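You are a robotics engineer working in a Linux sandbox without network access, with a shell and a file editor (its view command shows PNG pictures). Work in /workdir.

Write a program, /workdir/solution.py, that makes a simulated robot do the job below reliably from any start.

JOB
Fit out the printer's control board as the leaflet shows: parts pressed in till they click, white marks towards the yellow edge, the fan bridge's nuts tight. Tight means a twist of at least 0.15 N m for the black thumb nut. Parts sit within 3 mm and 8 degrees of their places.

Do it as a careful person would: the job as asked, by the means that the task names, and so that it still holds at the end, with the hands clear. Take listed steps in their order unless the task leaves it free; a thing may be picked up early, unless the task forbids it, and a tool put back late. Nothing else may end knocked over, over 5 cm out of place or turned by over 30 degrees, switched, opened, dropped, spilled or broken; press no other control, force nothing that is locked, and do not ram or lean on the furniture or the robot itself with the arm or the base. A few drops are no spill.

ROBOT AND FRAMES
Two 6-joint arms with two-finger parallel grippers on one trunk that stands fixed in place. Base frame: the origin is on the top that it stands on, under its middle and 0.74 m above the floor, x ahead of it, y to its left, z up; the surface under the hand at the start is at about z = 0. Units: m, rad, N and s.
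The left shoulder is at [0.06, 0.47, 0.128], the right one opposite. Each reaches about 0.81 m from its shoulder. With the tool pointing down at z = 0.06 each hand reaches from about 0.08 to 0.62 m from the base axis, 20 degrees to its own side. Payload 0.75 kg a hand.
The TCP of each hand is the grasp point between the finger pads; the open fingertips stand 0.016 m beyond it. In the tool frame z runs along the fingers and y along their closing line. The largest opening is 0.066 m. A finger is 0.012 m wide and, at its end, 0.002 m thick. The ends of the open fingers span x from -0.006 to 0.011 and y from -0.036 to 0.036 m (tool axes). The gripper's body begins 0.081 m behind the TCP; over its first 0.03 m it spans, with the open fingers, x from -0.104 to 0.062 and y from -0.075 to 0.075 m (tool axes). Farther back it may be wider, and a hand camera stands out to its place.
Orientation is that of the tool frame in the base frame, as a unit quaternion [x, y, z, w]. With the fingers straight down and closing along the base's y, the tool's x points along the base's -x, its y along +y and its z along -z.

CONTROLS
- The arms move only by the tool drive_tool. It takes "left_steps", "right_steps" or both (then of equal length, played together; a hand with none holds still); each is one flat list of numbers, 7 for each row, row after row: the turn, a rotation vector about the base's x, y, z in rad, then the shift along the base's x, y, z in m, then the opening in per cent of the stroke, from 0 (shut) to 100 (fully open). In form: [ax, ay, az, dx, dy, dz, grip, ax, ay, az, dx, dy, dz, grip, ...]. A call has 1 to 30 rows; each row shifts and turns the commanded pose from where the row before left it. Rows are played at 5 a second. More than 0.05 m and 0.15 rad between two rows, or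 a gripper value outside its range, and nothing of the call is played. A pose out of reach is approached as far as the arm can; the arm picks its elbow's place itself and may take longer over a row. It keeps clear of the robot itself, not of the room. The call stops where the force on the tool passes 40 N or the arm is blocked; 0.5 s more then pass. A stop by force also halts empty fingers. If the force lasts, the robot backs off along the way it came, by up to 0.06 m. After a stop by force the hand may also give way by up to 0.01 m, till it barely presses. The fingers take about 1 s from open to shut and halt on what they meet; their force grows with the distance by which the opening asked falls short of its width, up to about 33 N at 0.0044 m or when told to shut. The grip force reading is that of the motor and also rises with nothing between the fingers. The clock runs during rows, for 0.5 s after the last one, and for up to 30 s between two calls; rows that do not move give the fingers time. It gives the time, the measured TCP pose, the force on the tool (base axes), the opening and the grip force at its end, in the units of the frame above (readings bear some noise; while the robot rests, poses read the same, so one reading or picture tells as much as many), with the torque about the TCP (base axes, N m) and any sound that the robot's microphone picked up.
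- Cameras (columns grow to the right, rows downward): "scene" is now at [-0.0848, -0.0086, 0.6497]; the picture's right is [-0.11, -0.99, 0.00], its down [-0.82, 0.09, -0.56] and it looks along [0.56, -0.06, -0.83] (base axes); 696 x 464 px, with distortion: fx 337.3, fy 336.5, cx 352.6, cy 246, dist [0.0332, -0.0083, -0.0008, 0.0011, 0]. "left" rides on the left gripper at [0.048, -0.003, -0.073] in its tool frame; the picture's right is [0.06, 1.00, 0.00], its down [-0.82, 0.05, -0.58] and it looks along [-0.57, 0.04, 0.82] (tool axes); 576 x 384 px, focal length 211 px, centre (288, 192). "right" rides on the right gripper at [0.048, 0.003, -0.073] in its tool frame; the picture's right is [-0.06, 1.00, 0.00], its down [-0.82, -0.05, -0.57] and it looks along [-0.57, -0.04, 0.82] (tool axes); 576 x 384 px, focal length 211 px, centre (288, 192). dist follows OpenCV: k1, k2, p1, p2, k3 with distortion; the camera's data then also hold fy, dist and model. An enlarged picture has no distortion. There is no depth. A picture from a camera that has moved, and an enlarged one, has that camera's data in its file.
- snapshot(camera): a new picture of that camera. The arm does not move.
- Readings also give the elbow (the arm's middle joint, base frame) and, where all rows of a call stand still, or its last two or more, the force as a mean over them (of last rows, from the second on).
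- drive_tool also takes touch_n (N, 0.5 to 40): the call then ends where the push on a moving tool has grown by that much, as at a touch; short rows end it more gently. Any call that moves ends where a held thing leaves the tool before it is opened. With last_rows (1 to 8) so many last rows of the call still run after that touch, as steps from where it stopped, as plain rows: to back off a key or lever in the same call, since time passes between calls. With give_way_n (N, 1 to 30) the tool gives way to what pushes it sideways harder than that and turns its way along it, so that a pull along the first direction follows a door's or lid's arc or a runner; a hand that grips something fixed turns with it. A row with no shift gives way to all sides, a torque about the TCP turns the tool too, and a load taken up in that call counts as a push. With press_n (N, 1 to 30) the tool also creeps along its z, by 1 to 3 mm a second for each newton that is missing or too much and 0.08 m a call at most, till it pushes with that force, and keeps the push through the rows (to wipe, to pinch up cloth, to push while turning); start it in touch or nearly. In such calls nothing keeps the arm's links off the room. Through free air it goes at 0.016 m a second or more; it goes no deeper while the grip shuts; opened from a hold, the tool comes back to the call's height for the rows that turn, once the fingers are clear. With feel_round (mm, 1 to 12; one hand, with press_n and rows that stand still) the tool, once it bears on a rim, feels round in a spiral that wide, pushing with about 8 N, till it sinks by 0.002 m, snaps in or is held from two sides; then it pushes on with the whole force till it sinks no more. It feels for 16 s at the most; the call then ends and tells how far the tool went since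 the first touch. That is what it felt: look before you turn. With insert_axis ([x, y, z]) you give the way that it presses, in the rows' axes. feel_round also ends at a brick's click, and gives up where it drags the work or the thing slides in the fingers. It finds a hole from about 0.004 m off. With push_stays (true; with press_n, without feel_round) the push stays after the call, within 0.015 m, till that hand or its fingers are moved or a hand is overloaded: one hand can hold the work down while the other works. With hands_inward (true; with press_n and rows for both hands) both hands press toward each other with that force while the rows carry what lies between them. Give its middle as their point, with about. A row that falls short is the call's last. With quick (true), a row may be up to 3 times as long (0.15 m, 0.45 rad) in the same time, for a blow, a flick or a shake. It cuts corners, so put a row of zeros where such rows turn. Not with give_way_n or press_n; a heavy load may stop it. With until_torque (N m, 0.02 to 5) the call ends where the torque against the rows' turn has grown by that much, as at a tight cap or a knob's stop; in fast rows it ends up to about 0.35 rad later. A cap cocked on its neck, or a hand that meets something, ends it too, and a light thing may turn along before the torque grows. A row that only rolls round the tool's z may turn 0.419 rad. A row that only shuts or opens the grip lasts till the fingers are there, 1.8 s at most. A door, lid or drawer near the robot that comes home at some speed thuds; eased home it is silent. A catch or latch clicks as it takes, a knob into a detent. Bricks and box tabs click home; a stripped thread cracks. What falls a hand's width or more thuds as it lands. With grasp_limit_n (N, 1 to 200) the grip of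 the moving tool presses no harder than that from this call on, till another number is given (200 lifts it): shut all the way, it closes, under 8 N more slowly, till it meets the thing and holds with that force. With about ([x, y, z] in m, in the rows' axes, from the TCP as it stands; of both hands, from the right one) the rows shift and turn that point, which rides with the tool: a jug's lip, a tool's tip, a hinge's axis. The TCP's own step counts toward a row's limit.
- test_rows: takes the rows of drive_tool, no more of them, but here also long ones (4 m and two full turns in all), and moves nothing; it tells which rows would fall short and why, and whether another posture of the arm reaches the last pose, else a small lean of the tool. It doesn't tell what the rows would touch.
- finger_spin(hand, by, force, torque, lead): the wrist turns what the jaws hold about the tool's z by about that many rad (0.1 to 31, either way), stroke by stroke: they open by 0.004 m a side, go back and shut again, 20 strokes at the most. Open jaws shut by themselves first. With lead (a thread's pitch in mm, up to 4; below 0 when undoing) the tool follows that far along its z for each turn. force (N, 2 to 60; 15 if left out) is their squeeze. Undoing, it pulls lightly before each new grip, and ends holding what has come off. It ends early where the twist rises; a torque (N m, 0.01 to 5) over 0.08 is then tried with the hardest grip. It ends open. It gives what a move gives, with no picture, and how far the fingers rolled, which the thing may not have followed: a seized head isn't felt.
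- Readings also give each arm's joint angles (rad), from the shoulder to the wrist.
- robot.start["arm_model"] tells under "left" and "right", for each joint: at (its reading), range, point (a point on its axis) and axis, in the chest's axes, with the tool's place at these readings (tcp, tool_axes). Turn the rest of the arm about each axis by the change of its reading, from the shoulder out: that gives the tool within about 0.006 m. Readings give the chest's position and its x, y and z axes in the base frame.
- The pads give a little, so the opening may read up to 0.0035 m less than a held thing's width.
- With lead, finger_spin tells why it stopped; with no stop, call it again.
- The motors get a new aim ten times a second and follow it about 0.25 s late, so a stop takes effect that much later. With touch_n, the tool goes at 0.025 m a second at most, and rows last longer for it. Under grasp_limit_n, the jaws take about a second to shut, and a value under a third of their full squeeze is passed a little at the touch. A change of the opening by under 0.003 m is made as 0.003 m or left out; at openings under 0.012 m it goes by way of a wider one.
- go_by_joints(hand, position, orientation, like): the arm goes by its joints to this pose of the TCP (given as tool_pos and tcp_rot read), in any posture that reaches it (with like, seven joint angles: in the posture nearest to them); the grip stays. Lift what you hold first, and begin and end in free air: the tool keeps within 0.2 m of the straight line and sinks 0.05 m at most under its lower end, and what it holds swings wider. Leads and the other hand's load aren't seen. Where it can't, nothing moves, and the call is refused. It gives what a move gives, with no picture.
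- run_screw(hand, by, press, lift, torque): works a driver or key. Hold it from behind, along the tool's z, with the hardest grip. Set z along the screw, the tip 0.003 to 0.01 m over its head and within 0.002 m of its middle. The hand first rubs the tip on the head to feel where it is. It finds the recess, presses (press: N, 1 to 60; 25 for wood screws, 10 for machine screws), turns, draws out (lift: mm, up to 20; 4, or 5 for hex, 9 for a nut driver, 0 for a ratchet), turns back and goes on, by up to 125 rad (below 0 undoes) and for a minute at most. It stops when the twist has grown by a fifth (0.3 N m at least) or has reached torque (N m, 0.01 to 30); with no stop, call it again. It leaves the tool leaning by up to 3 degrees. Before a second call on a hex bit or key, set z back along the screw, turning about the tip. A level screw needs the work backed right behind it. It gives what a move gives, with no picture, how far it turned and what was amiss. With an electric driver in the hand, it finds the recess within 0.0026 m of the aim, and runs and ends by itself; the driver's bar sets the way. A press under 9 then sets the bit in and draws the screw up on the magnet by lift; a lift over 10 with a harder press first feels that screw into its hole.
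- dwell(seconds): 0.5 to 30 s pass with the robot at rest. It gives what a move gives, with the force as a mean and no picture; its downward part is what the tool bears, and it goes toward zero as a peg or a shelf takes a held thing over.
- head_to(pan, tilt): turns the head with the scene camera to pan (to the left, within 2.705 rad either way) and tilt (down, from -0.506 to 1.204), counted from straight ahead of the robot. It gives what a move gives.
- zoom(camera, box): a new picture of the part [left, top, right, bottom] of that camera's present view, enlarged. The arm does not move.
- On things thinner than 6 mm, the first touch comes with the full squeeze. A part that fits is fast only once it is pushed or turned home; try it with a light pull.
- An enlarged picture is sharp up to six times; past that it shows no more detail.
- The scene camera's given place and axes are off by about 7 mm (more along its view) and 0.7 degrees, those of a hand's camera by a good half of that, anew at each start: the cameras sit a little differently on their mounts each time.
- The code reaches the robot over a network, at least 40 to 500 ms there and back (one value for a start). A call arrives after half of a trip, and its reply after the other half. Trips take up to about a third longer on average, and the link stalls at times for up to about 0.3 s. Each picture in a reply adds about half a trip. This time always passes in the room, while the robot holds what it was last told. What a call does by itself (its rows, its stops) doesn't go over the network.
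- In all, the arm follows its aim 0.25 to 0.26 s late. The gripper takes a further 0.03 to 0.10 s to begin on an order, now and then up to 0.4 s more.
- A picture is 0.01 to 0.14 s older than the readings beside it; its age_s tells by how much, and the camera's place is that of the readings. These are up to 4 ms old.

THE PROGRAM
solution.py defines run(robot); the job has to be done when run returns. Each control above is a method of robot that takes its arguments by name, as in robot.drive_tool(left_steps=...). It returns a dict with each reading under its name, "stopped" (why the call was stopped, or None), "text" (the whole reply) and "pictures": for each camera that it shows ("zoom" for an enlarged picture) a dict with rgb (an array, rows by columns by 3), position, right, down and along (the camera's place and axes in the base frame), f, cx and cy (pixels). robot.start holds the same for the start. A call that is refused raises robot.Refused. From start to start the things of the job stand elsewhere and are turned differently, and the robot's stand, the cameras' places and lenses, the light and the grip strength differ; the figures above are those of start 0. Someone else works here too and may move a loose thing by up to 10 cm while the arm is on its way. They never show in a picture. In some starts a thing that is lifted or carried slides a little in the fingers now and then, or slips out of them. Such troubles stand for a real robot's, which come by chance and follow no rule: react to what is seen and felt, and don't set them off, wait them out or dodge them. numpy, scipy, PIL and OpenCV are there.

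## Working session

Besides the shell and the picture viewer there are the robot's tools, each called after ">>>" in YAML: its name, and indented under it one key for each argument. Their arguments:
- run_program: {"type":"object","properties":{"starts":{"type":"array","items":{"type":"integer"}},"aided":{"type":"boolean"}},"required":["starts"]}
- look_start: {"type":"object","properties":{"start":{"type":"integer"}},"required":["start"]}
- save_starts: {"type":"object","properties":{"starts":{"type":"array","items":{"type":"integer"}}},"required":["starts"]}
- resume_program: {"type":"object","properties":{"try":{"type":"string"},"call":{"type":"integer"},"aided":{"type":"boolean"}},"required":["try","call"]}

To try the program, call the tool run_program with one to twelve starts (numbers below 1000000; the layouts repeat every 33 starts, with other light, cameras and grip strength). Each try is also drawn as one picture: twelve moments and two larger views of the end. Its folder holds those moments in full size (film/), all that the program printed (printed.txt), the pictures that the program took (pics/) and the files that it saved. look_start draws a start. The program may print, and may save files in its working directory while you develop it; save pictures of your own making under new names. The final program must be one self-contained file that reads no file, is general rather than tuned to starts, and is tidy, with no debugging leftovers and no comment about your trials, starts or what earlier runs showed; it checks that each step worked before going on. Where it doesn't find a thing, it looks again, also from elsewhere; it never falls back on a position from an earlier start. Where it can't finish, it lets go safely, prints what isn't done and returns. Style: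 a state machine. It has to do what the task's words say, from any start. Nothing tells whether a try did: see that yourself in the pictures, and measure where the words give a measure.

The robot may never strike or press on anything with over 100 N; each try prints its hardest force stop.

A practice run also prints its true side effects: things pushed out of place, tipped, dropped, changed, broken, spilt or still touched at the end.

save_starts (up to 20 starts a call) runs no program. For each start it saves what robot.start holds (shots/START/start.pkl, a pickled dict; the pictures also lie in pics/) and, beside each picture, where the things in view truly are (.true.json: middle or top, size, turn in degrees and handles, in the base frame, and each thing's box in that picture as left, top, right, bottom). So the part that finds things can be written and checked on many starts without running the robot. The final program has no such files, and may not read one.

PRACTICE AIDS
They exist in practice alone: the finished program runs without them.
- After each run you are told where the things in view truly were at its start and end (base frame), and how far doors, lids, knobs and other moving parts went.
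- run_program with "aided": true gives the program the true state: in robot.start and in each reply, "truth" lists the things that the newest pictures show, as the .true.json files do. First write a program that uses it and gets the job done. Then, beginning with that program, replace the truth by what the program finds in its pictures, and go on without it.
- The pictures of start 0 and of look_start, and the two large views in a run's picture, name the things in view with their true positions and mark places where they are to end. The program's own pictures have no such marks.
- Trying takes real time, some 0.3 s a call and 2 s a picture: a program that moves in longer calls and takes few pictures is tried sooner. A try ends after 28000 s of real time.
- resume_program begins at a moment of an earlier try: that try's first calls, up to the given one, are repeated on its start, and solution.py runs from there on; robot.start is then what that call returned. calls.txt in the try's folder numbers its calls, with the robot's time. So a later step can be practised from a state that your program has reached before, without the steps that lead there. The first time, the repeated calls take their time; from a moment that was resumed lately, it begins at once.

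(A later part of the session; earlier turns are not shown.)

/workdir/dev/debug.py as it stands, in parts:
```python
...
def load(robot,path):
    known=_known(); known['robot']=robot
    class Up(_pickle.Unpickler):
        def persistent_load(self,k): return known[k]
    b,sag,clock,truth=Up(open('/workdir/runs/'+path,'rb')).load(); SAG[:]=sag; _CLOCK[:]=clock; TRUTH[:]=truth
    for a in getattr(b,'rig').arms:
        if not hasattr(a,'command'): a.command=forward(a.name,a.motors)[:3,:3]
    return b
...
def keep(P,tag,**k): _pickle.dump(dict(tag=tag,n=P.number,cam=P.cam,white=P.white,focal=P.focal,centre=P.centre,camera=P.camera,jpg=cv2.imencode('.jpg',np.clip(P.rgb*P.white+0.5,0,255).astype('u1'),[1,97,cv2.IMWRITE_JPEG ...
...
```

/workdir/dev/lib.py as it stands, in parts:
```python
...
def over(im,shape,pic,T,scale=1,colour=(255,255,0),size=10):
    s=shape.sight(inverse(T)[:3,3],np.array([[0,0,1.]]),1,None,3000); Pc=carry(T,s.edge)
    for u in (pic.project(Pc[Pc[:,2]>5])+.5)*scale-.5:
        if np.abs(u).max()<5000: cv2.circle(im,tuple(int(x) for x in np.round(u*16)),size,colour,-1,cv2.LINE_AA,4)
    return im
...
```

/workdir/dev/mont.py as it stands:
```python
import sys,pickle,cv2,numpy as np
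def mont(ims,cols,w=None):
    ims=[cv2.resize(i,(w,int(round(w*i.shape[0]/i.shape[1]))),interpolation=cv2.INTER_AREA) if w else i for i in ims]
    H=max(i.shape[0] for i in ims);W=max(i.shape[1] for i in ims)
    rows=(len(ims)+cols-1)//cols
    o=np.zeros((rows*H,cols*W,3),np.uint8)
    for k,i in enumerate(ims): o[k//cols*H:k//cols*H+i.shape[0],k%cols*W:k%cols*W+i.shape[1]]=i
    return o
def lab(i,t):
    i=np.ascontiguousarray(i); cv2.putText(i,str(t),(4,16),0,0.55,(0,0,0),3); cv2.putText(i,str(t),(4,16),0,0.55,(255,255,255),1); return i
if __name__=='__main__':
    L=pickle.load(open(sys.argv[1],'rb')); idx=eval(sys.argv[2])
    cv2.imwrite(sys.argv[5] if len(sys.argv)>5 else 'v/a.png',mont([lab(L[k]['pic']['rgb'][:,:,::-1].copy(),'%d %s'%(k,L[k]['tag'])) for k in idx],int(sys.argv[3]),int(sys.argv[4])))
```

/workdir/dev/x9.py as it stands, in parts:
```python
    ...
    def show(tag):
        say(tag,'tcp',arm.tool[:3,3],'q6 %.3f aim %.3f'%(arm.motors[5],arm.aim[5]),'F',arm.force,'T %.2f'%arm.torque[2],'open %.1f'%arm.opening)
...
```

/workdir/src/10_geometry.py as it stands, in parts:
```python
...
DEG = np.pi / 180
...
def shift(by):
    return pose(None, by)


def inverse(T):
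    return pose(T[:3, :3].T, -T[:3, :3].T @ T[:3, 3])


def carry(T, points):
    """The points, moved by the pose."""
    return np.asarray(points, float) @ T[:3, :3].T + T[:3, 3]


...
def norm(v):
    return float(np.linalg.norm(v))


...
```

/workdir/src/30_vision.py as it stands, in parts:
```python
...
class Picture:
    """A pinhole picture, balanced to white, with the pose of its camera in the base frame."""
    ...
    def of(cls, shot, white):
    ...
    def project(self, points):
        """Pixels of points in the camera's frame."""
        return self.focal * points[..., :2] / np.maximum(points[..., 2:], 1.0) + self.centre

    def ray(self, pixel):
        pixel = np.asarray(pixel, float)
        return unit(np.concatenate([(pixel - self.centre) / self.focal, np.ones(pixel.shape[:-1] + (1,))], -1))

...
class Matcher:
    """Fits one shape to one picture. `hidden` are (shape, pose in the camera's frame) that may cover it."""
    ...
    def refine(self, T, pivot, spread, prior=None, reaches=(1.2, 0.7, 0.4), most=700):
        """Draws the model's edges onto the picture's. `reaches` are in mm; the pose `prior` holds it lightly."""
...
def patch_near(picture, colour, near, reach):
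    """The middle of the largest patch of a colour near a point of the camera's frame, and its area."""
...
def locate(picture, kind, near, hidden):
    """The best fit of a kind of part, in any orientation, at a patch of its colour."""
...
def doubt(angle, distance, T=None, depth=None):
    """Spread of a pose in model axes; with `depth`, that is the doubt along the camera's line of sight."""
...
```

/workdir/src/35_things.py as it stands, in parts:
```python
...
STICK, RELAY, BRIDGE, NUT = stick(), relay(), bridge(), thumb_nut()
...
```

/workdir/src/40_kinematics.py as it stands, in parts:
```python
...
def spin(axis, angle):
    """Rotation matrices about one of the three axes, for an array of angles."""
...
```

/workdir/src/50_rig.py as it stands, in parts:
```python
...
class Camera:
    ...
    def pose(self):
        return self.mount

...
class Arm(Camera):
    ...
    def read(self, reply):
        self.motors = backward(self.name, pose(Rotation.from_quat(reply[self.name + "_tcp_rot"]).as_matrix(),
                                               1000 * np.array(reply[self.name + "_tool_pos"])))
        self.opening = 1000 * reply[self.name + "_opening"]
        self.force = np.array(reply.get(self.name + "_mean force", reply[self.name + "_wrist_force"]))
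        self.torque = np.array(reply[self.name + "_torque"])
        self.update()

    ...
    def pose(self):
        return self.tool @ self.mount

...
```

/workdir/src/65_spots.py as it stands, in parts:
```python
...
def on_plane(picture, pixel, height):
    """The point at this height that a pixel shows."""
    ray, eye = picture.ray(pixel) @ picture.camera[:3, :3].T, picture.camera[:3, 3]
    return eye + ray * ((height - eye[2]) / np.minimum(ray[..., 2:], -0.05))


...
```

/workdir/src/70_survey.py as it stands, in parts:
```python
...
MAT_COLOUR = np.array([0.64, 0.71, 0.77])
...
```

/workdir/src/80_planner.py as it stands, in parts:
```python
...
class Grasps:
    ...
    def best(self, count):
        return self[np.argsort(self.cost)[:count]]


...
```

View /workdir/v/a.png

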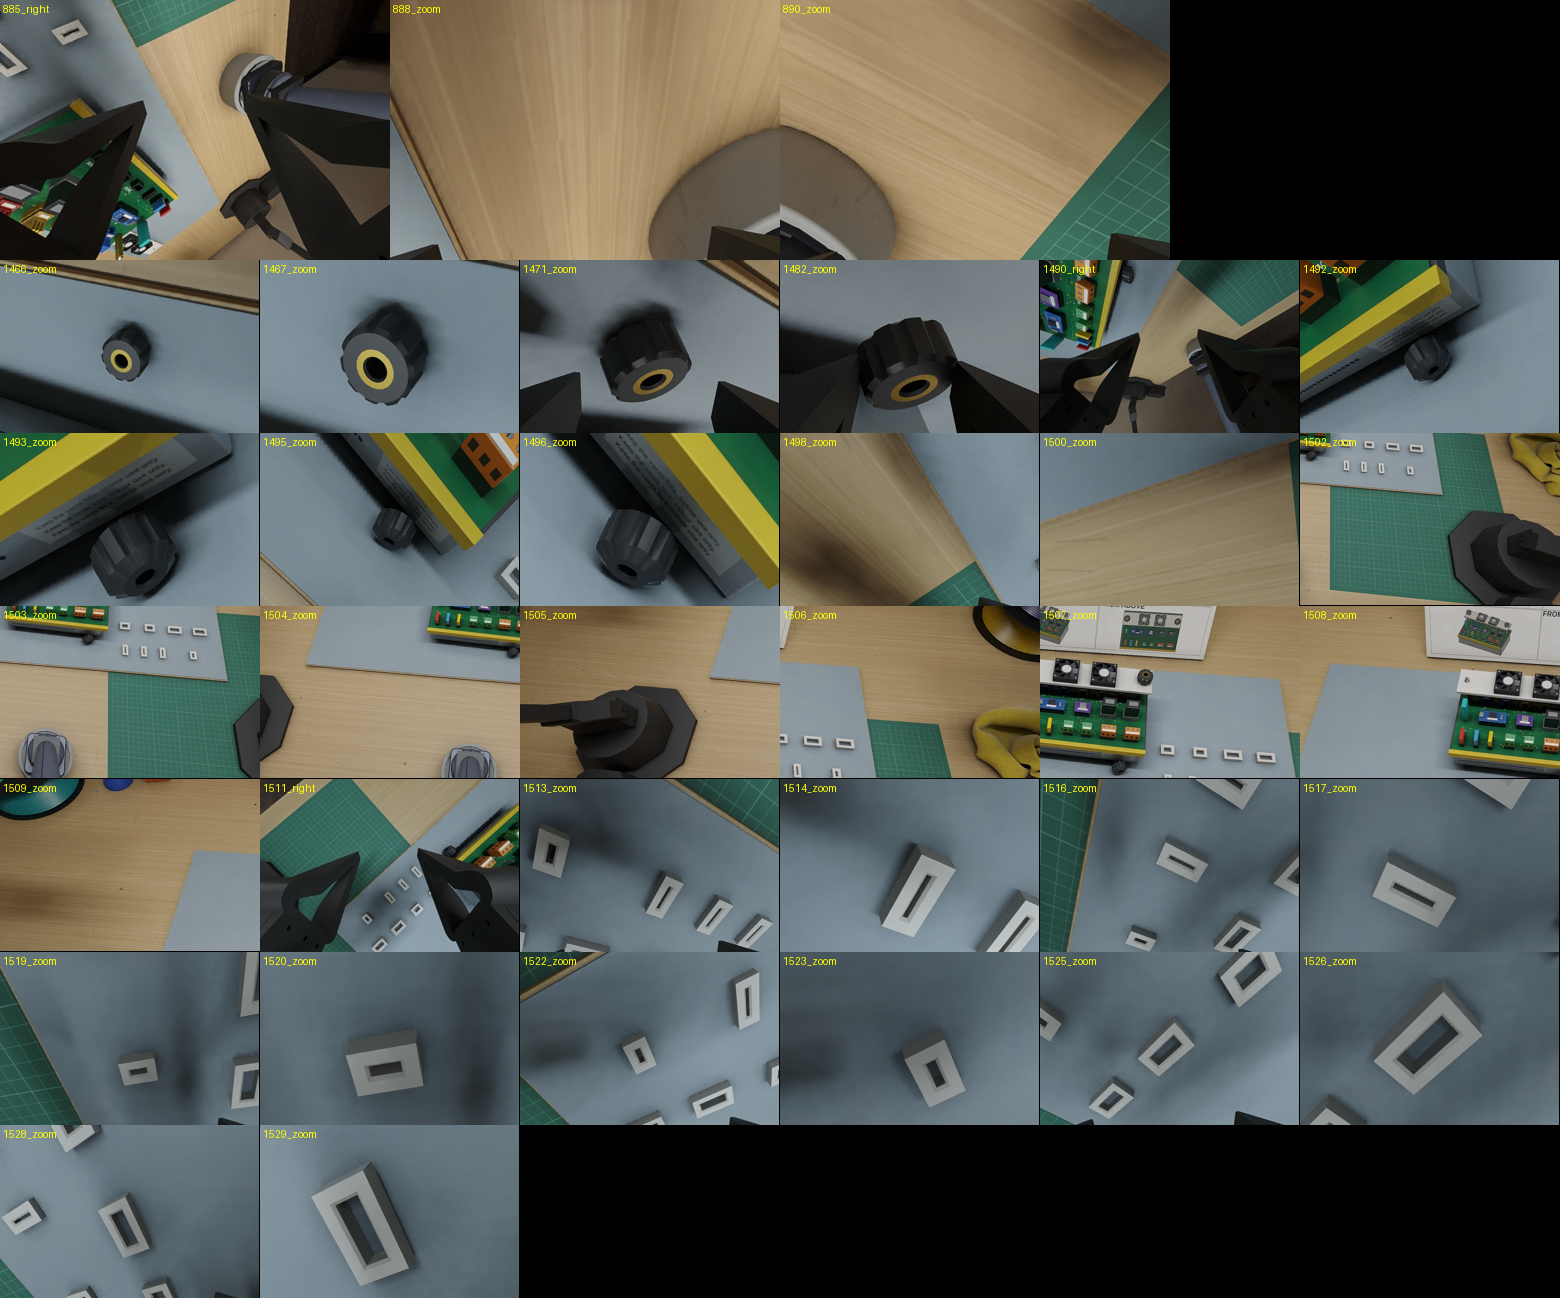

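```bash
cd /workdir && grep -h "left the tool" runs/0[34]*/printed.txt | grep -o "^[a-z_]*: stopped in row [0-9]*\|[a-z_]*: stopped in row [0-9]*" | sort | uniq -c | sort -k6 -n | awk '{printf "%s %s r%s; ", $1,$2,$6}'; echo; cat src/30_vision.py; grep -n "NUT\|def nut" -A6 src/35_things.py | sed -n 1,50p
```

```text
1 start_nut: r1; 2 hand_over: r1; 1 pick: r3; 1 recover: r3; 2 insert: r3; 1 hand_over: r4; 1 insert: r4; 1 lay_bridge: r4; 1 pick: r4; 1 lay_bridge: r5; 1 hand_over: r7; 1 pick: r7; 2 put_down: r7; 1 hand_over: r9; 1 lay_bridge: r11; 2 hand_over: r13; 1 hand_over: r15; 1 insert: r17; 1 put_down: r18; 2 hand_over: r18; 2 hand_over: r19; 1 put_down: r23; 2 hand_over: r23; 1 start_nut: r24; 1 put_down: r30; 4 hand_over: r30; 
# ---------------------------------------------------------------------------------------------
# Matching models to pictures
# ---------------------------------------------------------------------------------------------

def ramp(value, middle, width):
    return np.clip((value - middle) / width + 0.5, 0, 1)


def colour_maps(rgb, sheen=0.0):
    """For each colour, how much every pixel looks like it, if it may be paler by a share; a lit white is about 1."""
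    hue, saturation, value = cv2.split(cv2.cvtColor(np.ascontiguousarray(rgb, "f") + 0.02, cv2.COLOR_RGB2HSV))
    maps = [np.exp(-0.5 * (((hue - h + 180) % 360 - 180) / spread) ** 4 / 4) * ramp(saturation / (1 - sheen), least, 0.2)
            * ramp(value, 0.08, 0.06) for h, spread, least in HUES.values()]
    plain = 1 - ramp(saturation, 0.33, 0.2)
    dark = 1 - ramp(value, 0.52, 0.3)
    return np.array(maps + [dark * np.maximum(plain, 1 - ramp(value, 0.15, 0.1)),
                            plain * ramp(value, 0.3, 0.3), 0.5 + 0.2 * plain], "f")


class Picture:
    """A pinhole picture, balanced to white, with the pose of its camera in the base frame."""

    def __init__(self, rgb, focal, centre, camera):
        self.rgb, self.focal, self.centre, self.camera = rgb, float(focal), np.array(centre, float), camera
        self.size = np.array(rgb.shape[1::-1])
        self._tone = None

    @classmethod
    def of(cls, shot, white):
        u, _, vt = np.linalg.svd(np.c_[shot["right"], shot["down"], shot["along"]])
        rgb = shot["rgb"]
        if "dist" in shot:
            lens = np.array([[shot["f"], 0, shot["cx"]], [0, shot["fy"], shot["cy"]], [0, 0, 1.0]])
            pinhole = lens.copy()
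            pinhole[1, 1] = shot["f"]
            rgb = cv2.undistort(rgb, lens, np.array(shot["dist"], float), None, pinhole)
        return cls(rgb.astype("f") / np.asarray(white, "f"), shot["f"], (shot["cx"] - 0.5, shot["cy"] - 0.5),
                   pose(u @ vt, 1000 * np.array(shot["position"])))

    @property
    def tone(self):
        """The picture with its shadows lifted, for finding edges."""
        if self._tone is None:
            self._tone = cv2.GaussianBlur(np.sqrt(self.rgb + 0.02) * 230, (0, 0), 0.8)
        return self._tone

    def project(self, points):
        """Pixels of points in the camera's frame."""
        return self.focal * points[..., :2] / np.maximum(points[..., 2:], 1.0) + self.centre

    def ray(self, pixel):
        pixel = np.asarray(pixel, float)
        return unit(np.concatenate([(pixel - self.centre) / self.focal, np.ones(pixel.shape[:-1] + (1,))], -1))

    def shows(self, points, margin=3):
        pixel = self.project(points)
        return (points[..., 2] > 15) & np.all((pixel >= margin) & (pixel <= self.size - 1 - margin), axis=-1)

    def scaled(self, factor):
        size = np.maximum(8, np.round(self.size * factor)).astype(int)
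        factor = size[0] / self.size[0]
        rgb = cv2.resize(self.rgb, None, fx=factor, fy=factor, interpolation=cv2.INTER_AREA)
        return Picture(rgb, self.focal * factor, (self.centre + 0.5) * factor - 0.5, self.camera)

    def window(self, target, half_width, scale):
        """A square picture that looks straight at a point of the camera's frame, `scale` pixels to the mm."""
        focal, half = scale * norm(target), int(half_width * scale)
        source = self.scaled(1.5 * focal / self.focal) if focal < 0.6 * self.focal else self
        R = align(Z, target)
        lens = [np.array([[f, 0, c[0]], [0, f, c[1]], [0, 0, 1.0]])
                for f, c in ((source.focal, source.centre), (focal, (half, half)))]
        rgb = cv2.warpPerspective(source.rgb, lens[0] @ R @ np.linalg.inv(lens[1]), (2 * half + 1,) * 2,
                                  flags=cv2.INTER_LINEAR | cv2.WARP_INVERSE_MAP, borderMode=cv2.BORDER_REPLICATE)
        return Picture(rgb, focal, (half, half), self.camera @ pose(R)), pose(R)


class Cues:
    """Maps that score a model's face points by their colour and its edge points by their direction."""
    BINS = 12

    def __init__(self, picture, surroundings=True):
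        self.picture = picture
        likeness = colour_maps(picture.rgb)
        telling = 1.0
        if surroundings:
            cell = np.clip(np.sqrt(picture.rgb) * 17, 0, 19).astype(int) @ np.array([400, 20, 1])
            rim = np.ones(cell.shape, bool)
            rim[len(rim) // 7:-(len(rim) // 7), len(rim) // 7:-(len(rim) // 7)] = False
            telling = 1 / (1 + 150 * np.bincount(cell[rim], minlength=8000)[cell] / rim.sum())
        colour = likeness * telling - 0.7 * (1 - likeness)
        if surroundings:
            colour += 1.2 * telling * (colour_maps(picture.rgb, 0.65) - likeness)
        colour[COLOURS.index("metal")] = likeness[COLOURS.index("metal")] - 0.6
        tone = np.sqrt(picture.rgb + 0.02) * 230
        gx, gy = cv2.Sobel(tone, -1, 1, 0) / 8, cv2.Sobel(tone, -1, 0, 1) / 8
        xx, xy, yy = (np.einsum("ijk,ijk->ij", a, b) for a, b in ((gx, gx), (gx, gy), (gy, gy)))
        total = xx + yy + 1e-6
        strength = total / (total + 40)
        edges = []
        for a in np.arange(self.BINS) * np.pi / self.BINS:
            s, c = np.float32(np.sin(a)), np.float32(np.cos(a))
            share = (xx * s * s - 2 * xy * s * c + yy * c * c) / total
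            share *= share
            edges.append(strength * share * share - 0.22)
        self.sharp = np.concatenate([colour, edges]).astype("f")
        self._blurred = {}

    def maps(self, blur):
        if blur not in self._blurred:
            maps = np.array([cv2.GaussianBlur(m, (0, 0), blur) for m in self.sharp])
            maps[len(COLOURS):] = (maps[len(COLOURS):] + 0.22) * np.sqrt(max(1.0, blur)) - 0.22
            maps[:, [0, -1]], maps[:, :, [0, -1]] = 0, 0
            self._blurred[blur] = maps
        return self._blurred[blur]

    def layers(self, colours, directions):
        """Map index of face points with these colours, then of edge points with these directions."""
        bins = np.round(directions * self.BINS / np.pi).astype(int) % self.BINS + len(COLOURS)
        return np.concatenate([np.broadcast_to(colours, bins.shape[:-1] + colours.shape[-1:]), bins], -1)

    def lookup(self, blur, layers, u, v):
        maps = self.maps(blur)
        _, rows, columns = maps.shape
        u, v = np.clip(u + 0.5, 0, columns - 1).astype(np.int32), np.clip(v + 0.5, 0, rows - 1).astype(np.int32)
        return maps.ravel().take((layers * (rows * columns)).astype(np.int32) + v * columns + u)

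    def scorer(self, T, sight):
        """A function that scores small moves (turns about a pivot, shifts) of the model at pose T."""
        picture = self.picture
        edge = carry(T, sight.edge)
        along = picture.project(edge + sight.tangent @ T[:3, :3].T) - picture.project(edge)
        layers = self.layers(sight.colour, np.arctan2(along[:, 1], along[:, 0]))
        points = np.vstack([carry(T, sight.face), edge])
        weight = np.r_[np.full(len(sight.face), sight.face_area), EDGE_WORTH * sight.edge_weight].astype("f")

        def score(steps, pivot, blur):
            R = Rotation.from_rotvec(steps[:, :3]).as_matrix().astype("f")
            moved = R @ (points - pivot).T.astype("f") + (pivot + steps[:, 3:]).astype("f")[:, :, None]
            scale = np.float32(picture.focal) / np.maximum(moved[:, 2], 1)
            u, v = (moved[:, k] * scale + np.float32(picture.centre[k]) for k in (0, 1))
            size = np.float32(pivot[2]) / (pivot[2] + steps[:, 5])
            return self.lookup(blur, layers, u, v) @ weight / weight.sum() * size ** 1.5

        return score


EDGE_WORTH = 4.0  # mm2 of matching face that one mm of matching edge is worth
EDGE_BIAS = 0.12  # mm by which blur and glare may shift an outline


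@dataclass
class Fit:
    """A model's pose in a camera's frame, with the evidence for it."""
    pose: np.ndarray
    edges: float = 0.0      # share of its visible edges that the picture has
    colour: float = 0.0     # share of its visible faces that have their colour
    score: float = 0.0      # evidence in all, to rank poses of one model in one picture
    seen: float = 0.0       # mm of visible edge
    information: np.ndarray = field(default_factory=lambda: np.zeros((6, 6)))
    pull: np.ndarray = field(default_factory=lambda: np.zeros(6))  # of the picture on the pose, against the prior

    @property
    def good(self):
        return self.seen > 20 and (self.edges > 0.55 or self.edges > 0.4 and self.edges + self.colour > 0.9)

    @property
    def fair(self):
        """Good enough for a thing that was expected here; a dark one shows few edges against dark fingers."""
        return self.good or self.seen > 20 and self.edges > 0.28 and self.colour > 0.85

    @property
    def covariance(self):
        """Of the turn about the fit's pivot and of the shift, in the model's axes."""
        return np.linalg.inv(self.information + np.diag([4.0] * 3 + [1e-3] * 3))

    def weighed(self, expected, covariance, pivot, scale_error=0.008):
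        """Weighs it against an expected pose. Returns the likeliest pose, its covariance, and the log of the odds."""
        noise = doubt(0.3 * DEG, 0.1, self.pose, scale_error * norm(self.pose[:3, 3]))
        damping = np.linalg.inv(np.eye(6) + self.information @ noise @ noise.T)
        information, hold = damping @ self.information, np.linalg.inv(covariance)
        back = gap(np.eye(4), inverse(self.pose) @ expected, pivot)
        pull, after = damping @ self.pull + hold @ back, np.linalg.inv(information + hold)
        odds = (pull @ after @ pull - back @ hold @ back - np.linalg.slogdet(np.eye(6) + covariance @ information)[1]) / 2
        return self.pose @ nudge(after @ pull, pivot), after, odds


class Matcher:
    """Fits one shape to one picture. `hidden` are (shape, pose in the camera's frame) that may cover it."""

    def __init__(self, picture, shape, near, hidden=(), margin=10.0):
        self.picture, self.shape, self.hidden = picture, shape, hidden
        self.large = shape.radius > 60
        if self.large:
            self.coarse, self.to_coarse = picture.scaled(min(1.0, 260 / picture.size[0])), np.eye(4)
        else:
            self.coarse, from_coarse = picture.window(near, shape.radius + margin, 2.0)
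            self.to_coarse = inverse(from_coarse)
        self.cues = Cues(self.coarse, surroundings=not self.large)

    def nearness(self, T):
        """How much larger the shape looks at this pose than at the distance that scores are reckoned for."""
        return 1.0 if self.large else self.coarse.focal / 2 / norm(carry(T, self.shape.middle))

    def sight(self, T, faces, edges):
        eye = inverse(T)[:3, 3]

        def wanted(points):
            points = carry(T, points)
            keep = self.picture.shows(points)
            for shape, place in self.hidden:
                k = np.flatnonzero(keep & shape_may_cover(shape, place, points))
                if len(k):
                    keep[k] = shape.cast(inverse(place)[:3, 3], points[k] @ place[:3, :3])[0] > 0.995
            return keep

        if self.large:
            distance = norm(carry(T, self.shape.middle))
            low, high = [(self.picture.size * s - self.picture.centre) / self.picture.focal * distance for s in (0, 1)]
            corners = carry(T, self.shape.hull)
            if corners[:, 2].min() > 15:
                spread = corners[:, :2] / corners[:, 2:] * distance
                low, high = np.maximum(low, spread.min(0)), np.minimum(high, spread.max(0))
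            rays, area = ray_grid(low, np.maximum(high, low + 1), distance, 2 * faces, T[:3, :3].T)
        else:
            rays, area = self.shape.rays_from(eye, faces)
        return self.shape.sight(eye, rays, area, wanted, edges)

    def search(self, T, pivot, spread, rounds=(2.0, 2.0, 1.2, 1.2, 0.7), count=150):
        """Seeks the best pose near T. `spread` is the doubt in turn about the pivot and in shift."""
        sight = self.sight(T, 260, 320)
        if len(sight.edge) < 8:
            return T
        start = self.to_coarse @ T
        score, centre = self.cues.scorer(start, sight), carry(start, pivot)
        root = twice(start) @ spread
        pixel = norm(centre) / self.coarse.focal
        reach = np.sqrt((root[3:5] ** 2).sum(1)).max()
        mean, scatter = np.zeros(6), np.eye(6)
        if reach > 2 * pixel:
            line = np.linspace(-2.5, 2.5, int(np.clip(5 * reach / (2 * pixel), 5, 31)) | 1)
            across = np.linalg.svd(root[3:5])[2][:2]
            tries = np.array(list(itertools.product(line, line))) @ across
            mean = tries[np.argmax(score(tries @ root.T, centre, rounds[0]) - 0.004 * (tries ** 2).sum(1))]
            scatter -= across.T @ across * (1 - min(1.0, 2.5 * pixel / reach))
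        for blur in rounds:
            tries = mean + RANDOM.normal(size=(count, 6)) @ scatter.T
            tries[0] = mean
            order = np.argsort(0.002 * (tries ** 2).sum(1) - score(tries @ root.T, centre, blur))
            best, weight = tries[order[:count // 10]], np.linspace(2, 0.2, count // 10)
            drift = best - mean
            mean = weight @ best / weight.sum()
            scatter = np.linalg.cholesky(0.75 * (drift.T * weight) @ drift / weight.sum() + 0.2 * scatter @ scatter.T
                                         + 1e-6 * np.eye(6))
        return inverse(self.to_coarse) @ nudge(root @ mean, centre) @ start

    def edge_offsets(self, T, sight, reach):
        """Seeks each edge point's edge across its direction: the normals, offsets in pixels and contrasts."""
        picture, points = self.picture, carry(T, sight.edge)
        pixel = picture.project(points)
        along = unit(picture.project(points + 0.1 * sight.tangent @ T[:3, :3].T) - pixel)
        normal = np.c_[-along[:, 1], along[:, 0]]
        step = max(0.6, reach / 9)
        offsets = np.arange(-int(reach / step) - 2, int(reach / step) + 3) * step
        line = (pixel[:, None] + offsets[None, :, None] * normal[:, None]).astype("f")
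        stride = max(1.3, 0.25 * picture.focal / points[:, 2].mean())
        profiles = [cv2.remap(picture.tone, line + (s * stride * along[:, None]).astype("f"), None, cv2.INTER_LINEAR,
                              borderMode=cv2.BORDER_REPLICATE) for s in (-1, 0, 1)]
        mean = sum(profiles) / 3
        rise, aslant = (mean[:, 2:] - mean[:, :-2]) / (2 * step), (profiles[2] - profiles[0])[:, 1:-1] / (2 * stride)
        contrast = np.sqrt(np.einsum("ijk,ijk->ij", rise, rise))
        clean = contrast - 1.5 * np.sqrt(np.einsum("ijk,ijk->ij", aslant, aslant))
        offsets = offsets[1:-1]
        peak = (contrast[:, 1:-1] >= contrast[:, :-2]) & (contrast[:, 1:-1] >= contrast[:, 2:])
        merit = peak * np.sqrt(np.clip(clean[:, 1:-1], 0, 25)) * np.exp(-(offsets[1:-1] / reach) ** 2)
        row, k = np.arange(len(pixel)), merit.argmax(1) + 1
        a, b, c = contrast[row, k - 1], contrast[row, k], contrast[row, k + 1]
        offset = offsets[k] + step * np.clip(0.5 * (a - c) / (a - 2 * b + c - 1e-6), -0.5, 0.5)
        return normal, offset, np.where(merit.max(1) > 0, clean[row, k], 0) * picture.shows(points)

    def jacobian(self, T, points, normal, pivot):
        """Pixels that edge points move along their normals per turn about the pivot and shift, in model axes."""
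        seen = carry(T, points)
        depth = seen[:, 2:]
        pull = self.picture.focal * np.c_[normal / depth, -(normal * seen[:, :2]).sum(1)[:, None] / depth ** 2]
        pull = pull @ T[:3, :3]
        return np.c_[np.cross(points - pivot, pull), pull]

    def refine(self, T, pivot, spread, prior=None, reaches=(1.2, 0.7, 0.4), most=700):
        """Draws the model's edges onto the picture's. `reaches` are in mm; the pose `prior` holds it lightly."""
        prior = T if prior is None else prior
        hold = np.diag([0.0] * 6 + [EDGE_BIAS ** -2])
        hold[:6, :6] = np.linalg.inv(spread @ spread.T)
        scale = self.picture.focal / norm(carry(T, pivot))
        sight = None
        for n, reach in enumerate(reaches):
            if n % 2 == 0:
                sight = self.sight(T, 300 if n >= len(reaches) - 2 else 1, most)
            if len(sight.edge) < 8:
                return Fit(T)
            reach = max(reach * scale, 1.5 + reach * 1.5)
            for _ in range(2):
                normal, offset, contrast = self.edge_offsets(T, sight, reach)
                J = self.jacobian(T, sight.edge, normal, pivot)
                J = np.c_[J, (J[:, 3:] * sight.outward).sum(1)]
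                found = np.clip((contrast - 0.7) / 2.5, 0, 1)
                trust = found * sight.edge_weight / (3 * max(1.0, 0.12 * scale) ** 2)
                back, step = np.r_[gap(np.eye(4), inverse(T) @ prior, pivot), 0], np.zeros(7)
                for width in (0.6, 0.35, 0.22, 0.22):
                    weight = trust / (1 + ((offset - J @ step) / (width * reach)) ** 2) ** 2
                    information = (J.T * weight) @ J
                    step = np.linalg.solve(information + hold, (J.T * weight) @ offset + hold @ back)
                T = T @ nudge(step[:6], pivot)
        information = information[:6, :6] - np.outer(information[6, :6], information[6, :6]) / (information + hold)[6, 6]
        match = found * np.exp(-0.5 * ((offset - J @ step) / max(0.7, 0.14 * scale)) ** 2)
        pixel = self.coarse.project(carry(self.to_coarse @ T, sight.face))
        colour = self.cues.lookup(0.7, sight.colour, pixel[:, 0], pixel[:, 1])
        length, size = sight.edge_weight.sum(), self.nearness(T)
        return Fit(T, float(match @ sight.edge_weight / length), float(np.mean(colour > -0.2)) if len(colour) else 0.0,
                   float(colour.sum() * sight.face_area * size ** 2 + EDGE_WORTH * (match - 0.35) @ sight.edge_weight * size),
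                   float(length), information, (hold @ (step - back))[:6])

    def track(self, T, spread, pivot=None, tries=3, enough=0.7):
        """The best fit near the expected pose T."""
        pivot = self.shape.middle if pivot is None else pivot
        fits = [self.refine(T, pivot, spread)]
        for _ in range(tries):
            if len(fits) > 1 and max(fits, key=lambda fit: fit.score).edges > enough:
                break
            fits.append(self.refine(self.search(T, pivot, spread), pivot, spread, T))
        return max(fits, key=lambda fit: fit.score)

    def templates(self, distance):
        """The shape as seen from all round: per view its orientation, flat points, colours, directions, weights."""
        key = 170.0 if distance < 350 else 750.0
        if key not in self.shape.templates:
            views = []
            for k in np.arange(110) + 0.5:
                height, bearing = 1 - k / 55, k * 2.399963
                flat = np.sqrt(1 - height ** 2)
                R = facing([flat * np.cos(bearing), flat * np.sin(bearing), height]).T
                eye = self.shape.middle - key * R[2]
                sight = self.shape.sight(eye, *self.shape.rays_from(eye, 70), most=150)
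                local = (np.vstack([sight.face, sight.edge]) - eye) @ R.T
                along = sight.tangent @ R.T
                weight = np.r_[np.full(len(sight.face), sight.face_area), EDGE_WORTH * sight.edge_weight]
                views.append((R, (key * (local[:, 0] + 1j * local[:, 1]) / local[:, 2]).astype("F"), sight.colour,
                              np.arctan2(along[:, 1], along[:, 0]), weight.astype("f")))
            self.shape.templates[key] = views
        return self.shape.templates[key]

    def recognise(self, symmetry, slack=2.0, keep=10):
        """Fits the shape, in any orientation, to what lies in the middle of the window. The best come first."""
        distance = self.coarse.focal / 2.0
        rolls = np.arange(24) * np.pi / 12
        line = np.arange(-slack, slack + 0.1, 2.0)
        shifts = (line[:, None] + 1j * line).ravel().astype("F")
        guesses = []
        for R, flat, colours, directions, weight in self.templates(distance):
            body = colours == np.bincount(colours).argmax()
            offset = flat[:len(colours)][body].mean()
            spots = 2.0 * (np.exp(1j * rolls).astype("F")[:, None, None] * (flat - offset) + shifts[:, None])
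            layers = self.cues.layers(colours, directions + rolls[:, None])[:, None]
            half = np.float32(self.coarse.centre[0])
            scores = self.cues.lookup(2.0, layers, spots.real + half, spots.imag + half) @ weight
            for k in np.argsort(-scores.max(1))[:3]:
                at = shifts[scores[k].argmax()] - np.exp(1j * rolls[k]) * offset
                guesses.append((scores[k].max(), turn(rolls[k] * Z) @ R, [at.real, at.imag, distance]))
        chosen = []
        for _, R, at in sorted(guesses, key=lambda guess: -guess[0]):
            T = inverse(self.to_coarse) @ pose(R, at) @ shift(-self.shape.middle)
            if all(angle_between(T @ S, other) > 28 * DEG for other in chosen for S in symmetry):
                chosen.append(T)
                if len(chosen) == keep:
                    break
        return chosen


def patch_near(picture, colour, near, reach):
    """The middle of the largest patch of a colour near a point of the camera's frame, and its area."""
    window, from_window = picture.window(near, reach, 2.0)
    mask = cv2.GaussianBlur(Cues(window).sharp[COLOURS.index(colour)], (0, 0), 1.5) > 0.1
    count, _, stats, middles = cv2.connectedComponentsWithStats(mask.astype("u1"))
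    if count < 2:
        return near, 0.0
    k = 1 + np.argmax(stats[1:, 4] * np.exp(-((middles[1:] - window.centre) ** 2).sum(1) / 2 / 24 ** 2))
    return from_window[:3, :3] @ window.ray(middles[k]) * norm(near), stats[k, 4] / 4


def locate(picture, kind, near, hidden):
    """The best fit of a kind of part, in any orientation, at a patch of its colour."""
    shape, fits = kind.shape, []
    matcher = Matcher(picture, shape, near, hidden)
    for T in matcher.recognise(kind.symmetry):
        spread = doubt(0.16, 1.5, T, 0.04 * norm(near))
        T = matcher.search(T, shape.middle, spread, (2.0, 1.2, 1.2, 0.7), 100)
        fits.append(matcher.refine(T, shape.middle, spread, most=400))
    fits = sorted(fits, key=lambda fit: -fit.score)[:2]
    guesses = [fit.pose @ S for fit in fits for S in (np.eye(4), kind.flip) if S is not None]
    fits += [matcher.track(T, doubt(0.07, 1.0, T, 0.03 * norm(near)), tries=1) for T in guesses]
    return max(fits, key=lambda fit: fit.score)


def shape_may_cover(shape, place, points):
    """Whether the rays to these points of the camera's frame pass the shape's bounding sphere."""
    middle = carry(place, shape.middle)
    rays = unit(points)
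    return np.linalg.norm(middle - (rays @ middle)[:, None] * rays, axis=1) < shape.radius


def doubt(angle, distance, T=None, depth=None):
    """Spread of a pose in model axes; with `depth`, that is the doubt along the camera's line of sight."""
    spread = np.diag([angle] * 3 + [distance] * 3).astype(float)
    if depth is not None:
        ray = unit(inverse(T)[:3, 3])
        spread[3:, 3:] += (depth - distance) * np.outer(ray, ray)
    return spread


134:STICK, RELAY, BRIDGE, NUT = stick(), relay(), bridge(), thumb_nut()
135-FUSES = [fuse("red", "red"), fuse("blue", "blue"), fuse("yellow", "gold")]
136-GREEN_BLOCK, ORANGE_BLOCK = terminal_block("green", 2), terminal_block("orange", 3)
137-
138-BOARD_HEIGHT = 63.0
139-STUD = 12.0     # length of the threaded studs on the posts
140-STUD_END = 8.0  # and what stands out of the bridge
--
179:        + [(BRIDGE, BRIDGE_SEAT)] + [(NUT, post + 4 * Z) for post in POSTS])
180-
181-
182-# ---------------------------------------------------------------------------------------------
183-# The gripper
184-# ---------------------------------------------------------------------------------------------
185-
```

```bash
cd /workdir && sed -n 1,135p src/35_things.py
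```

```text
# ---------------------------------------------------------------------------------------------
# The things of the job, as the leaflet shows them
# ---------------------------------------------------------------------------------------------
# The board's frame has its origin in the middle of its top, x away from the yellow edge and y to the left.
# A part's frame is parallel to that when the part is fitted, with its origin on the socket's mouth.

HALF_TURN = pose(turn(np.pi * Z))


@dataclass
class Grip:
    """Two parallel faces to pinch: the closing axis, and the box between them."""
    axis: int
    low: tuple
    high: tuple
    cost: float = 0.0


@dataclass(eq=False)
class Kind:
    name: str
    colour: str
    shape: Shape        # how it looks
    body: Shape         # the room that it takes
    grips: list
    symmetry: list
    top: tuple = None   # where a fingertip presses it home
    flip: np.ndarray = None  # a turn after which it looks nearly, but not quite, the same

    @property
    def stem(self):
        """How far it reaches into its socket."""
        return -self.shape.low[2]

    @property
    def makeshifts(self):
        """A pinch from end to end, to fetch out a part that cannot be taken by its sides."""
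        low, high = self.grips[0].low, self.grips[0].high
        return [Grip(2, (*low[:2], -self.stem), (*high[:2], self.top[2]), 2.0)] if self.top else []


def header(axis, count, apart):
    """Two rows of pins along the x or y axis, each in a black strip."""
    def oriented(along, across, z, colour):
        return block(*((along, across) if axis == 0 else (across, along)), z, colour)

    solids = []
    for row in (-apart / 2, apart / 2):
        solids.append(oriented(2.54 * count - 0.05, about(row, 2.4), (0, 2.4), "black"))
        solids += [oriented(about(2.54 * (k - (count - 1) / 2), 0.64), about(row, 0.64), (-6.05, 0), "gold")
                   for k in range(count)]
    return solids


def driver(colour):
    card, sink = block(21.45, 15.45, (2.4, 4.1), colour, 0.3), (-4.15, 9.75)
    looks = [card, block(sink, 12.9, (4.1, 6.5), colour), block((-10, -6.6), 8.8, (4.1, 5.25), "white")]
    looks += [block(sink, about(3.567 * (k - 1.5), 2.2), (6.5, 16.9), colour) for k in range(4)]
    body = [block(21.45, 15.45, (0, 4.1), colour), block(sink, 12.9, (4.1, 16.9), colour),
            block(18.5, 13.4, (-6.05, 0), colour)]
    grips = [Grip(1, (-4.15, -6.45, 7), (9.75, 6.45, 16.9)), Grip(0, (-4.15, -6.45, 7), (9.75, 6.45, 16.9), 0.3),
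             Grip(0, (-10.7, -7.7, 0.5), (10.7, 7.7, 4.1), 0.2), Grip(1, (-10.7, -7.7, 0.5), (10.7, 7.7, 4.1), 0.2)]
    return Kind(f"{colour} driver", colour, Shape(looks + header(0, 8, 12.7), 0.8), Shape(body, 2), grips,
                [np.eye(4)], (1, 0, 16.9), HALF_TURN)


def module(name, colour, length, pins, fittings):
    looks = [block(20.6, length, (2.4, 4), colour, 0.3), block((-7.2, -3.8), 16, (4, 5.5), "white")]
    body = [block(20.6, length, (0, 4), colour), block(12, 11, (4, 7), colour),
            block(15.9, 2.54 * pins - 1.9, (-6.05, 0), colour)]
    box = (-10.3, -length / 2, 0.5), (10.3, length / 2, 4)
    return Kind(name, colour, Shape(looks + fittings + header(1, pins, 15.24), 0.8), Shape(body, 2),
                [Grip(0, *box, 0.2), Grip(1, *box)], [np.eye(4)], (0, 0, 7), HALF_TURN)


def relay():
    case = block(16, 22, (0, 24), "black", 0.9)
    blades = [block(7, about(y, 1), (-8.3, 0), "gold") for y in (-6.1, 6.1)]
    label, box = block(8, 14, (23.9, 24.1), "metal"), ((-8, -11, 0), (8, 11, 24))
    return Kind("relay", "black", Shape([case, label] + blades, 0.8), Shape([case, block(7, 13.2, (-8.3, 0), "gold")], 2),
                [Grip(0, *box), Grip(1, *box)], [np.eye(4), HALF_TURN], (0, 0, 24))


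def fuse(name, colour):
    looks = [block(18.9, 4.6, (0, 11.05), colour, 0.5), block(19.4, 5.3, (11.05, 12.55), colour, 0.4)]
    looks += [block(about(x, 5.2), 0.7, (-6.65, 0), "metal") for x in (-4.7, 4.7)]
    body = [block(19, 5, (0, 12.55), colour), block(14.6, 0.7, (-6.65, 0), colour)]
    box = (-9.5, -2.5, 0), (9.5, 2.5, 12.55)
    return Kind(f"{name} fuse", colour, Shape(looks, 0.8), Shape(body, 2), [Grip(0, *box), Grip(1, *box)],
                [np.eye(4), HALF_TURN], (0, 0, 12.55))


def terminal_block(colour, ways):
    width = 7.6 * ways - 0.2
    body = [block(12.8, width, (0, 14.9), colour, 0.6), block(6.9, width - 4, (-8, 0), colour, 0.5)]
    looks = [block((-6.3, -2.7), width - 2.6, (14.9, 15.9), "white")]
    for y in 7.6 * (np.arange(ways) - (ways - 1) / 2):
        looks += [column(2, y, 2.3, (14.8, 15.1), "metal", 10), block((-6.6, -6), about(y, 4.2), (3, 7.4), "black")]
    box = (-6.4, -width / 2, 0), (6.4, width / 2, 14.9)
    return Kind(f"{colour} terminal block", colour, Shape(body + looks, 0.8), Shape(body, 2),
                [Grip(0, *box), Grip(1, *box)], [np.eye(4)], (0, 0, 14.9), HALF_TURN)


def stick():
    solids = [block(17, 7.6, (0, 31.5), "teal", 1.6), block(8.4, 2.5, (-6.5, 0), "metal", 0.5)]
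    box = (-8.5, -3.8, 1), (8.5, 3.8, 30.5)
    return Kind("stick", "teal", Shape(solids, 0.8), Shape(solids, 2), [Grip(0, *box), Grip(1, *box)],
                [np.eye(4), HALF_TURN], (0, 0, 31.5))


def bridge():
    solids = [block(46, 216, (0, 4), "white")] + [block(40, about(y, 40), (4, 14), "black", 0.3) for y in (-30, 30)]
    marks = [column(0, y, 8, (14, 14.1), "white") for y in (-30, 30)] + [column(0, y, 3.3, (4, 4.1), "metal") for y in (-95, 95)]
    grips = [Grip(0, (-20, low, 4), (20, low + 14, 14)) for low in (-24, 10)]
    return Kind("fan bridge", "black", Shape(solids + marks, 1.5), Shape(solids, 4), grips, [np.eye(4), HALF_TURN])


def thumb_nut():
    section = [(x, y, z) for y in (-2.3, 2.3) for z, reach in ((2.4, 11.8), (12.6, 11.8), (14, 10.2)) for x in (-reach, reach)]
    ribs = [(np.array(section) @ turn(k * np.pi / 5 * Z).T, "black", 0.0) for k in range(5)]
    core, body = ((np.vstack([column(0, 0, 7.2, (0,), "", 20)[0], column(0, 0, radius, (foot, 14), "", 20)[0]]), "black", 0.0)
                  for radius, foot in ((10.5, 1.7), (11.9, 2.4)))
    rings = [column(0, 0, 6, (13, 14.05), "gold", 20), column(0, 0, 3.9, (-0.1, 14.1), "black", 10)]
    return Kind("thumb nut", "black", Shape(ribs + [core] + rings, 1.0), Shape([body], 3),
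                [Grip(1, (-4, -11.9, 2.4), (4, 11.9, 12.6)), Grip(2, (-7, -7, 0), (7, 7, 14), 0.3)],
                [pose(turn(k * np.pi / 5 * Z)) for k in range(10)], flip=pose(turn(np.pi * X), 15 * Z))


DRIVERS = {colour: driver(colour) for colour in ("blue", "gold", "red")}
PROCESSOR = module("processor", "blue", 43.6, 16, [block(11.8, 10.8, (4, 7.05), "black"),
                                                   block(8.4, (14.5, 21.3), (4, 7.05), "metal", 0.3),
                                                   block(8.6, about(-14, 3.5), (4, 6.1), "metal", 0.5)])
WIRELESS = module("wireless module", "purple", 25.8, 9, [block(12, 11, (4, 7), "metal", 0.3)])
STICK, RELAY, BRIDGE, NUT = stick(), relay(), bridge(), thumb_nut()
FUSES = [fuse("red", "red"), fuse("blue", "blue"), fuse("yellow", "gold")]
```

```bash
cd /tmp && cat > /workdir/dev/clean.py <<'EOF'
exec(open('/workdir/dev/lib.py').read())
import os
from PIL import Image
def cnum(s): return int(os.path.basename(s).split('_')[0])
def cfiles(run): return sorted(glob.glob(f'/workdir/runs/{run}/pics/*.png'), key=cnum)
def cshot(f):
    c = json.load(open(f[:-3]+'json')); c['rgb'] = np.array(Image.open(f).convert('RGB')); return c
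def cpic(run, n, white):
    f = [f for f in cfiles(run) if cnum(f) == n][0]
    return Picture.of(cshot(f), white)
def cwhite(run, n, box=None):
    "white from the mat's colour in a wide picture"
    f = [f for f in cfiles(run) if cnum(f) == n][0]; rgb = cshot(f)['rgb'].reshape(-1,3).astype(float)
    m = (rgb[:,2] > rgb[:,0]*1.08) & (rgb[:,2] < rgb[:,0]*1.5) & (rgb.sum(1) > 250)
    c = rgb[m]; c = c[c.sum(1) >= np.percentile(c.sum(1), 50)]
    return np.median(c, 0)/MAT_COLOUR
EOF
python3 - <<'EOF'
exec(open('/workdir/dev/clean.py').read())
run='047_start213'; out=[]
for f in cfiles(run):
    if cnum(f)>1490 and 'zoom' in f:
        c=json.load(open(f[:-3]+'json')); p=np.array(c['position']); w,h=576,384
        r=np.array(c['along'])+np.array(c['right'])*(w/2-c['cx'])/c['f']+np.array(c['down'])*(h/2-c['cy'])/c['f']
        q=p+r*(0.02-p[2])/r[2]
        if p[2]<0.4 and norm(q[:2]-(0.262,-0.077))<0.035: out.append((cnum(f),int(c['f'])))
print(out)
print([cnum(f) for f in cfiles(run) if 'zoom' not in f][:12])
EOF
```

```text
[(1492, 675), (1493, 1267), (1495, 675), (1496, 1267), (1778, 881), (1779, 1267), (1782, 810), (1783, 1267), (2227, 724), (2228, 1267), (2230, 844), (2231, 1267), (2598, 699), (2599, 1267), (2601, 921), (2602, 1267)]
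[0, 0, 0, 4, 6, 8, 32, 409, 706, 709, 712, 715]
```

```bash
cd /tmp && cat > t1.py <<'EOF'
exec(open('/workdir/dev/clean.py').read())
run='047_start213'
white=cwhite(run,1511); print(white)
ims=[]
for a,b in ((1492,1493),(1495,1496),(1778,1779),(1782,1783),(2227,2228),(2230,2231),(2598,2599),(2601,2602)):
    Pa,P=cpic(run,a,white),cpic(run,b,white)
    near=Pa.ray(Pa.size/2); q=on_plane(Pa,Pa.size/2,18); near=carry(inverse(Pa.camera),q)
    near,area=patch_near(Pa,'black',near,NUT.shape.radius+18)
    c=P.ray(P.size/2); near=carry(inverse(P.camera),on_plane(P,P.size/2,18))
    fit=locate(P,NUT,near,[])
    W=P.camera@fit.pose
    print(b,'area',area,'edges %.2f colour %.2f score %.0f seen %.0f'%(fit.edges,fit.colour,fit.score,fit.seen),carry(W,NUT.shape.middle),W[:3,2])
    ims.append(lab(over(show(P),NUT.shape,P,fit.pose),str(b)))
cv2.imwrite('/workdir/v/a.png',mont(ims,4,390))
EOF
python3 t1.py
```

```text
[198.44 202.82 201.3 ]
1493 area 1419.5 edges 0.21 colour 1.00 score 205 seen 139 [256.77 -90.65  41.41] [ 0.48  0.81 -0.34]
1496 area 1528.25 edges 0.20 colour 0.95 score 211 seen 131 [250.89 -83.11  47.96] [ 0.63  0.37 -0.68]
1779 area 1412.75 edges 0.25 colour 0.99 score 162 seen 146 [253.33 -76.6   42.86] [ 0.59  0.34 -0.73]
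1783 area 1277.25 edges 0.20 colour 1.00 score 194 seen 142 [254.32 -95.68  50.89] [-0.47  0.39 -0.79]
2228 area 1385.25 edges 0.27 colour 1.00 score 209 seen 122 [258.11 -86.88  34.29] [ 0.55 -0.77 -0.32]
2231 area 1419.5 edges 0.30 colour 1.00 score 149 seen 133 [264.67 -78.34  29.21] [-0.33 -0.73 -0.6 ]
2599 area 1348.75 edges 0.32 colour 1.00 score 242 seen 123 [258.38 -88.38  33.52] [ 0.09  0.85 -0.52]
2602 area 1466.25 edges 0.25 colour 1.00 score 129 seen 145 [269.56 -83.6   31.61] [ 0.43 -0.77 -0.47]
```

View /workdir/v/a.png

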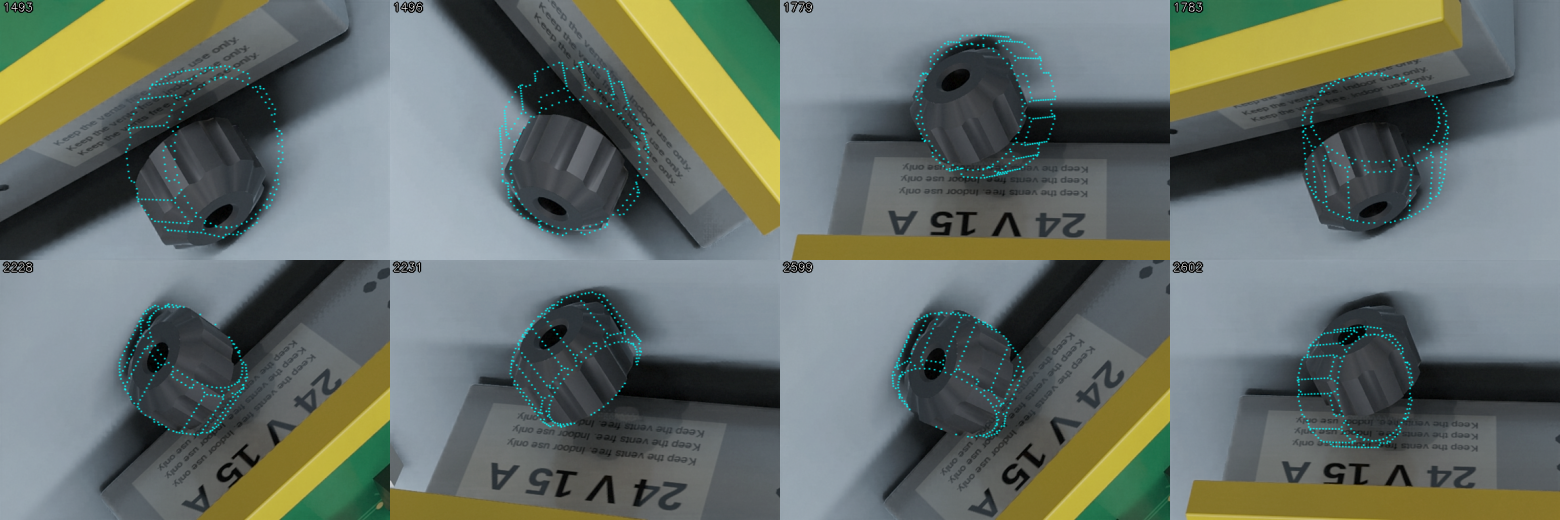

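```bash
cd /tmp && cat > t2.py <<'EOF'
exec(open('/workdir/dev/clean.py').read())
run='047_start213'
white=cwhite(run,1511)
ims=[]; keep={}
C={1493:(207,178),1496:(178,170),1779:(190,112),1783:(192,175),2228:(182,110),2231:(185,105),2599:(180,112),2602:(195,103)}
for b,c in C.items():
    P=cpic(run,b,white); px=np.array(c)*576/390
    q=on_plane(P,px,20); near=carry(inverse(P.camera),q)
    m=Matcher(P,NUT.shape,near,[]); best=None
    for yaw in (0,10,20,30):
      for roll in (0,9,18,27):
       for dz in (0,8):
        q=on_plane(P,px,20+dz)
        W=pose(spin(2,yaw*DEG)@spin(1,np.pi/2)@spin(2,roll*DEG),q)@shift(-NUT.shape.middle)
        T=inverse(P.camera)@W
        f=m.refine(T,NUT.shape.middle,doubt(0.1,2,T,6),reaches=(2,1.2,0.7,0.4))
        if best is None or f.edges>best.edges: best=f
    fit=best; W=P.camera@fit.pose; keep[b]=fit.pose
    print(b,'edges %.2f colour %.2f score %.0f seen %.0f'%(fit.edges,fit.colour,fit.score,fit.seen),carry(W,NUT.shape.middle),W[:3,2])
    u=P.project(carry(fit.pose,NUT.shape.middle)).astype(int)
    im=over(show(P,2,0.6),NUT.shape,P,fit.pose,2); im=np.pad(im,((300,300),(300,300),(0,0)))[2*u[1]+60:2*u[1]+540,2*u[0]+60:2*u[0]+540]
    ims.append(lab(np.ascontiguousarray(im),str(b)))
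pickle.dump(keep,open('/tmp/nutposes.pkl','wb'))
cv2.imwrite('/workdir/v/a.png',np.vstack([np.hstack([cv2.resize(i,(390,390),interpolation=cv2.INTER_AREA) for i in ims[k:k+4]]) for k in (0,4)]))
EOF
python3 t2.py
```

```text
1493 edges 0.33 colour 1.00 score 198 seen 120 [262.52 -79.06  20.76] [ 0.97  0.25 -0.01]
1496 edges 0.27 colour 1.00 score 118 seen 127 [264.49 -84.12  14.45] [ 0.97  0.24 -0.06]
1779 edges 0.48 colour 1.00 score 257 seen 137 [272.54 -84.34  19.32] [ 0.96  0.28 -0.01]
1783 edges 0.31 colour 1.00 score 177 seen 138 [264.05 -79.32  17.27] [ 0.93  0.33 -0.14]
2228 edges 0.44 colour 1.00 score 223 seen 145 [273.29 -86.15  15.08] [ 0.96  0.29 -0.  ]
2231 edges 0.44 colour 1.00 score 238 seen 125 [273.   -85.18  20.34] [0.96 0.29 0.04]
2599 edges 0.42 colour 1.00 score 221 seen 145 [273.56 -86.13  15.43] [ 0.96  0.29 -0.  ]
2602 edges 0.44 colour 1.00 score 220 seen 134 [272.62 -84.12  18.34] [0.96 0.3  0.02]
```

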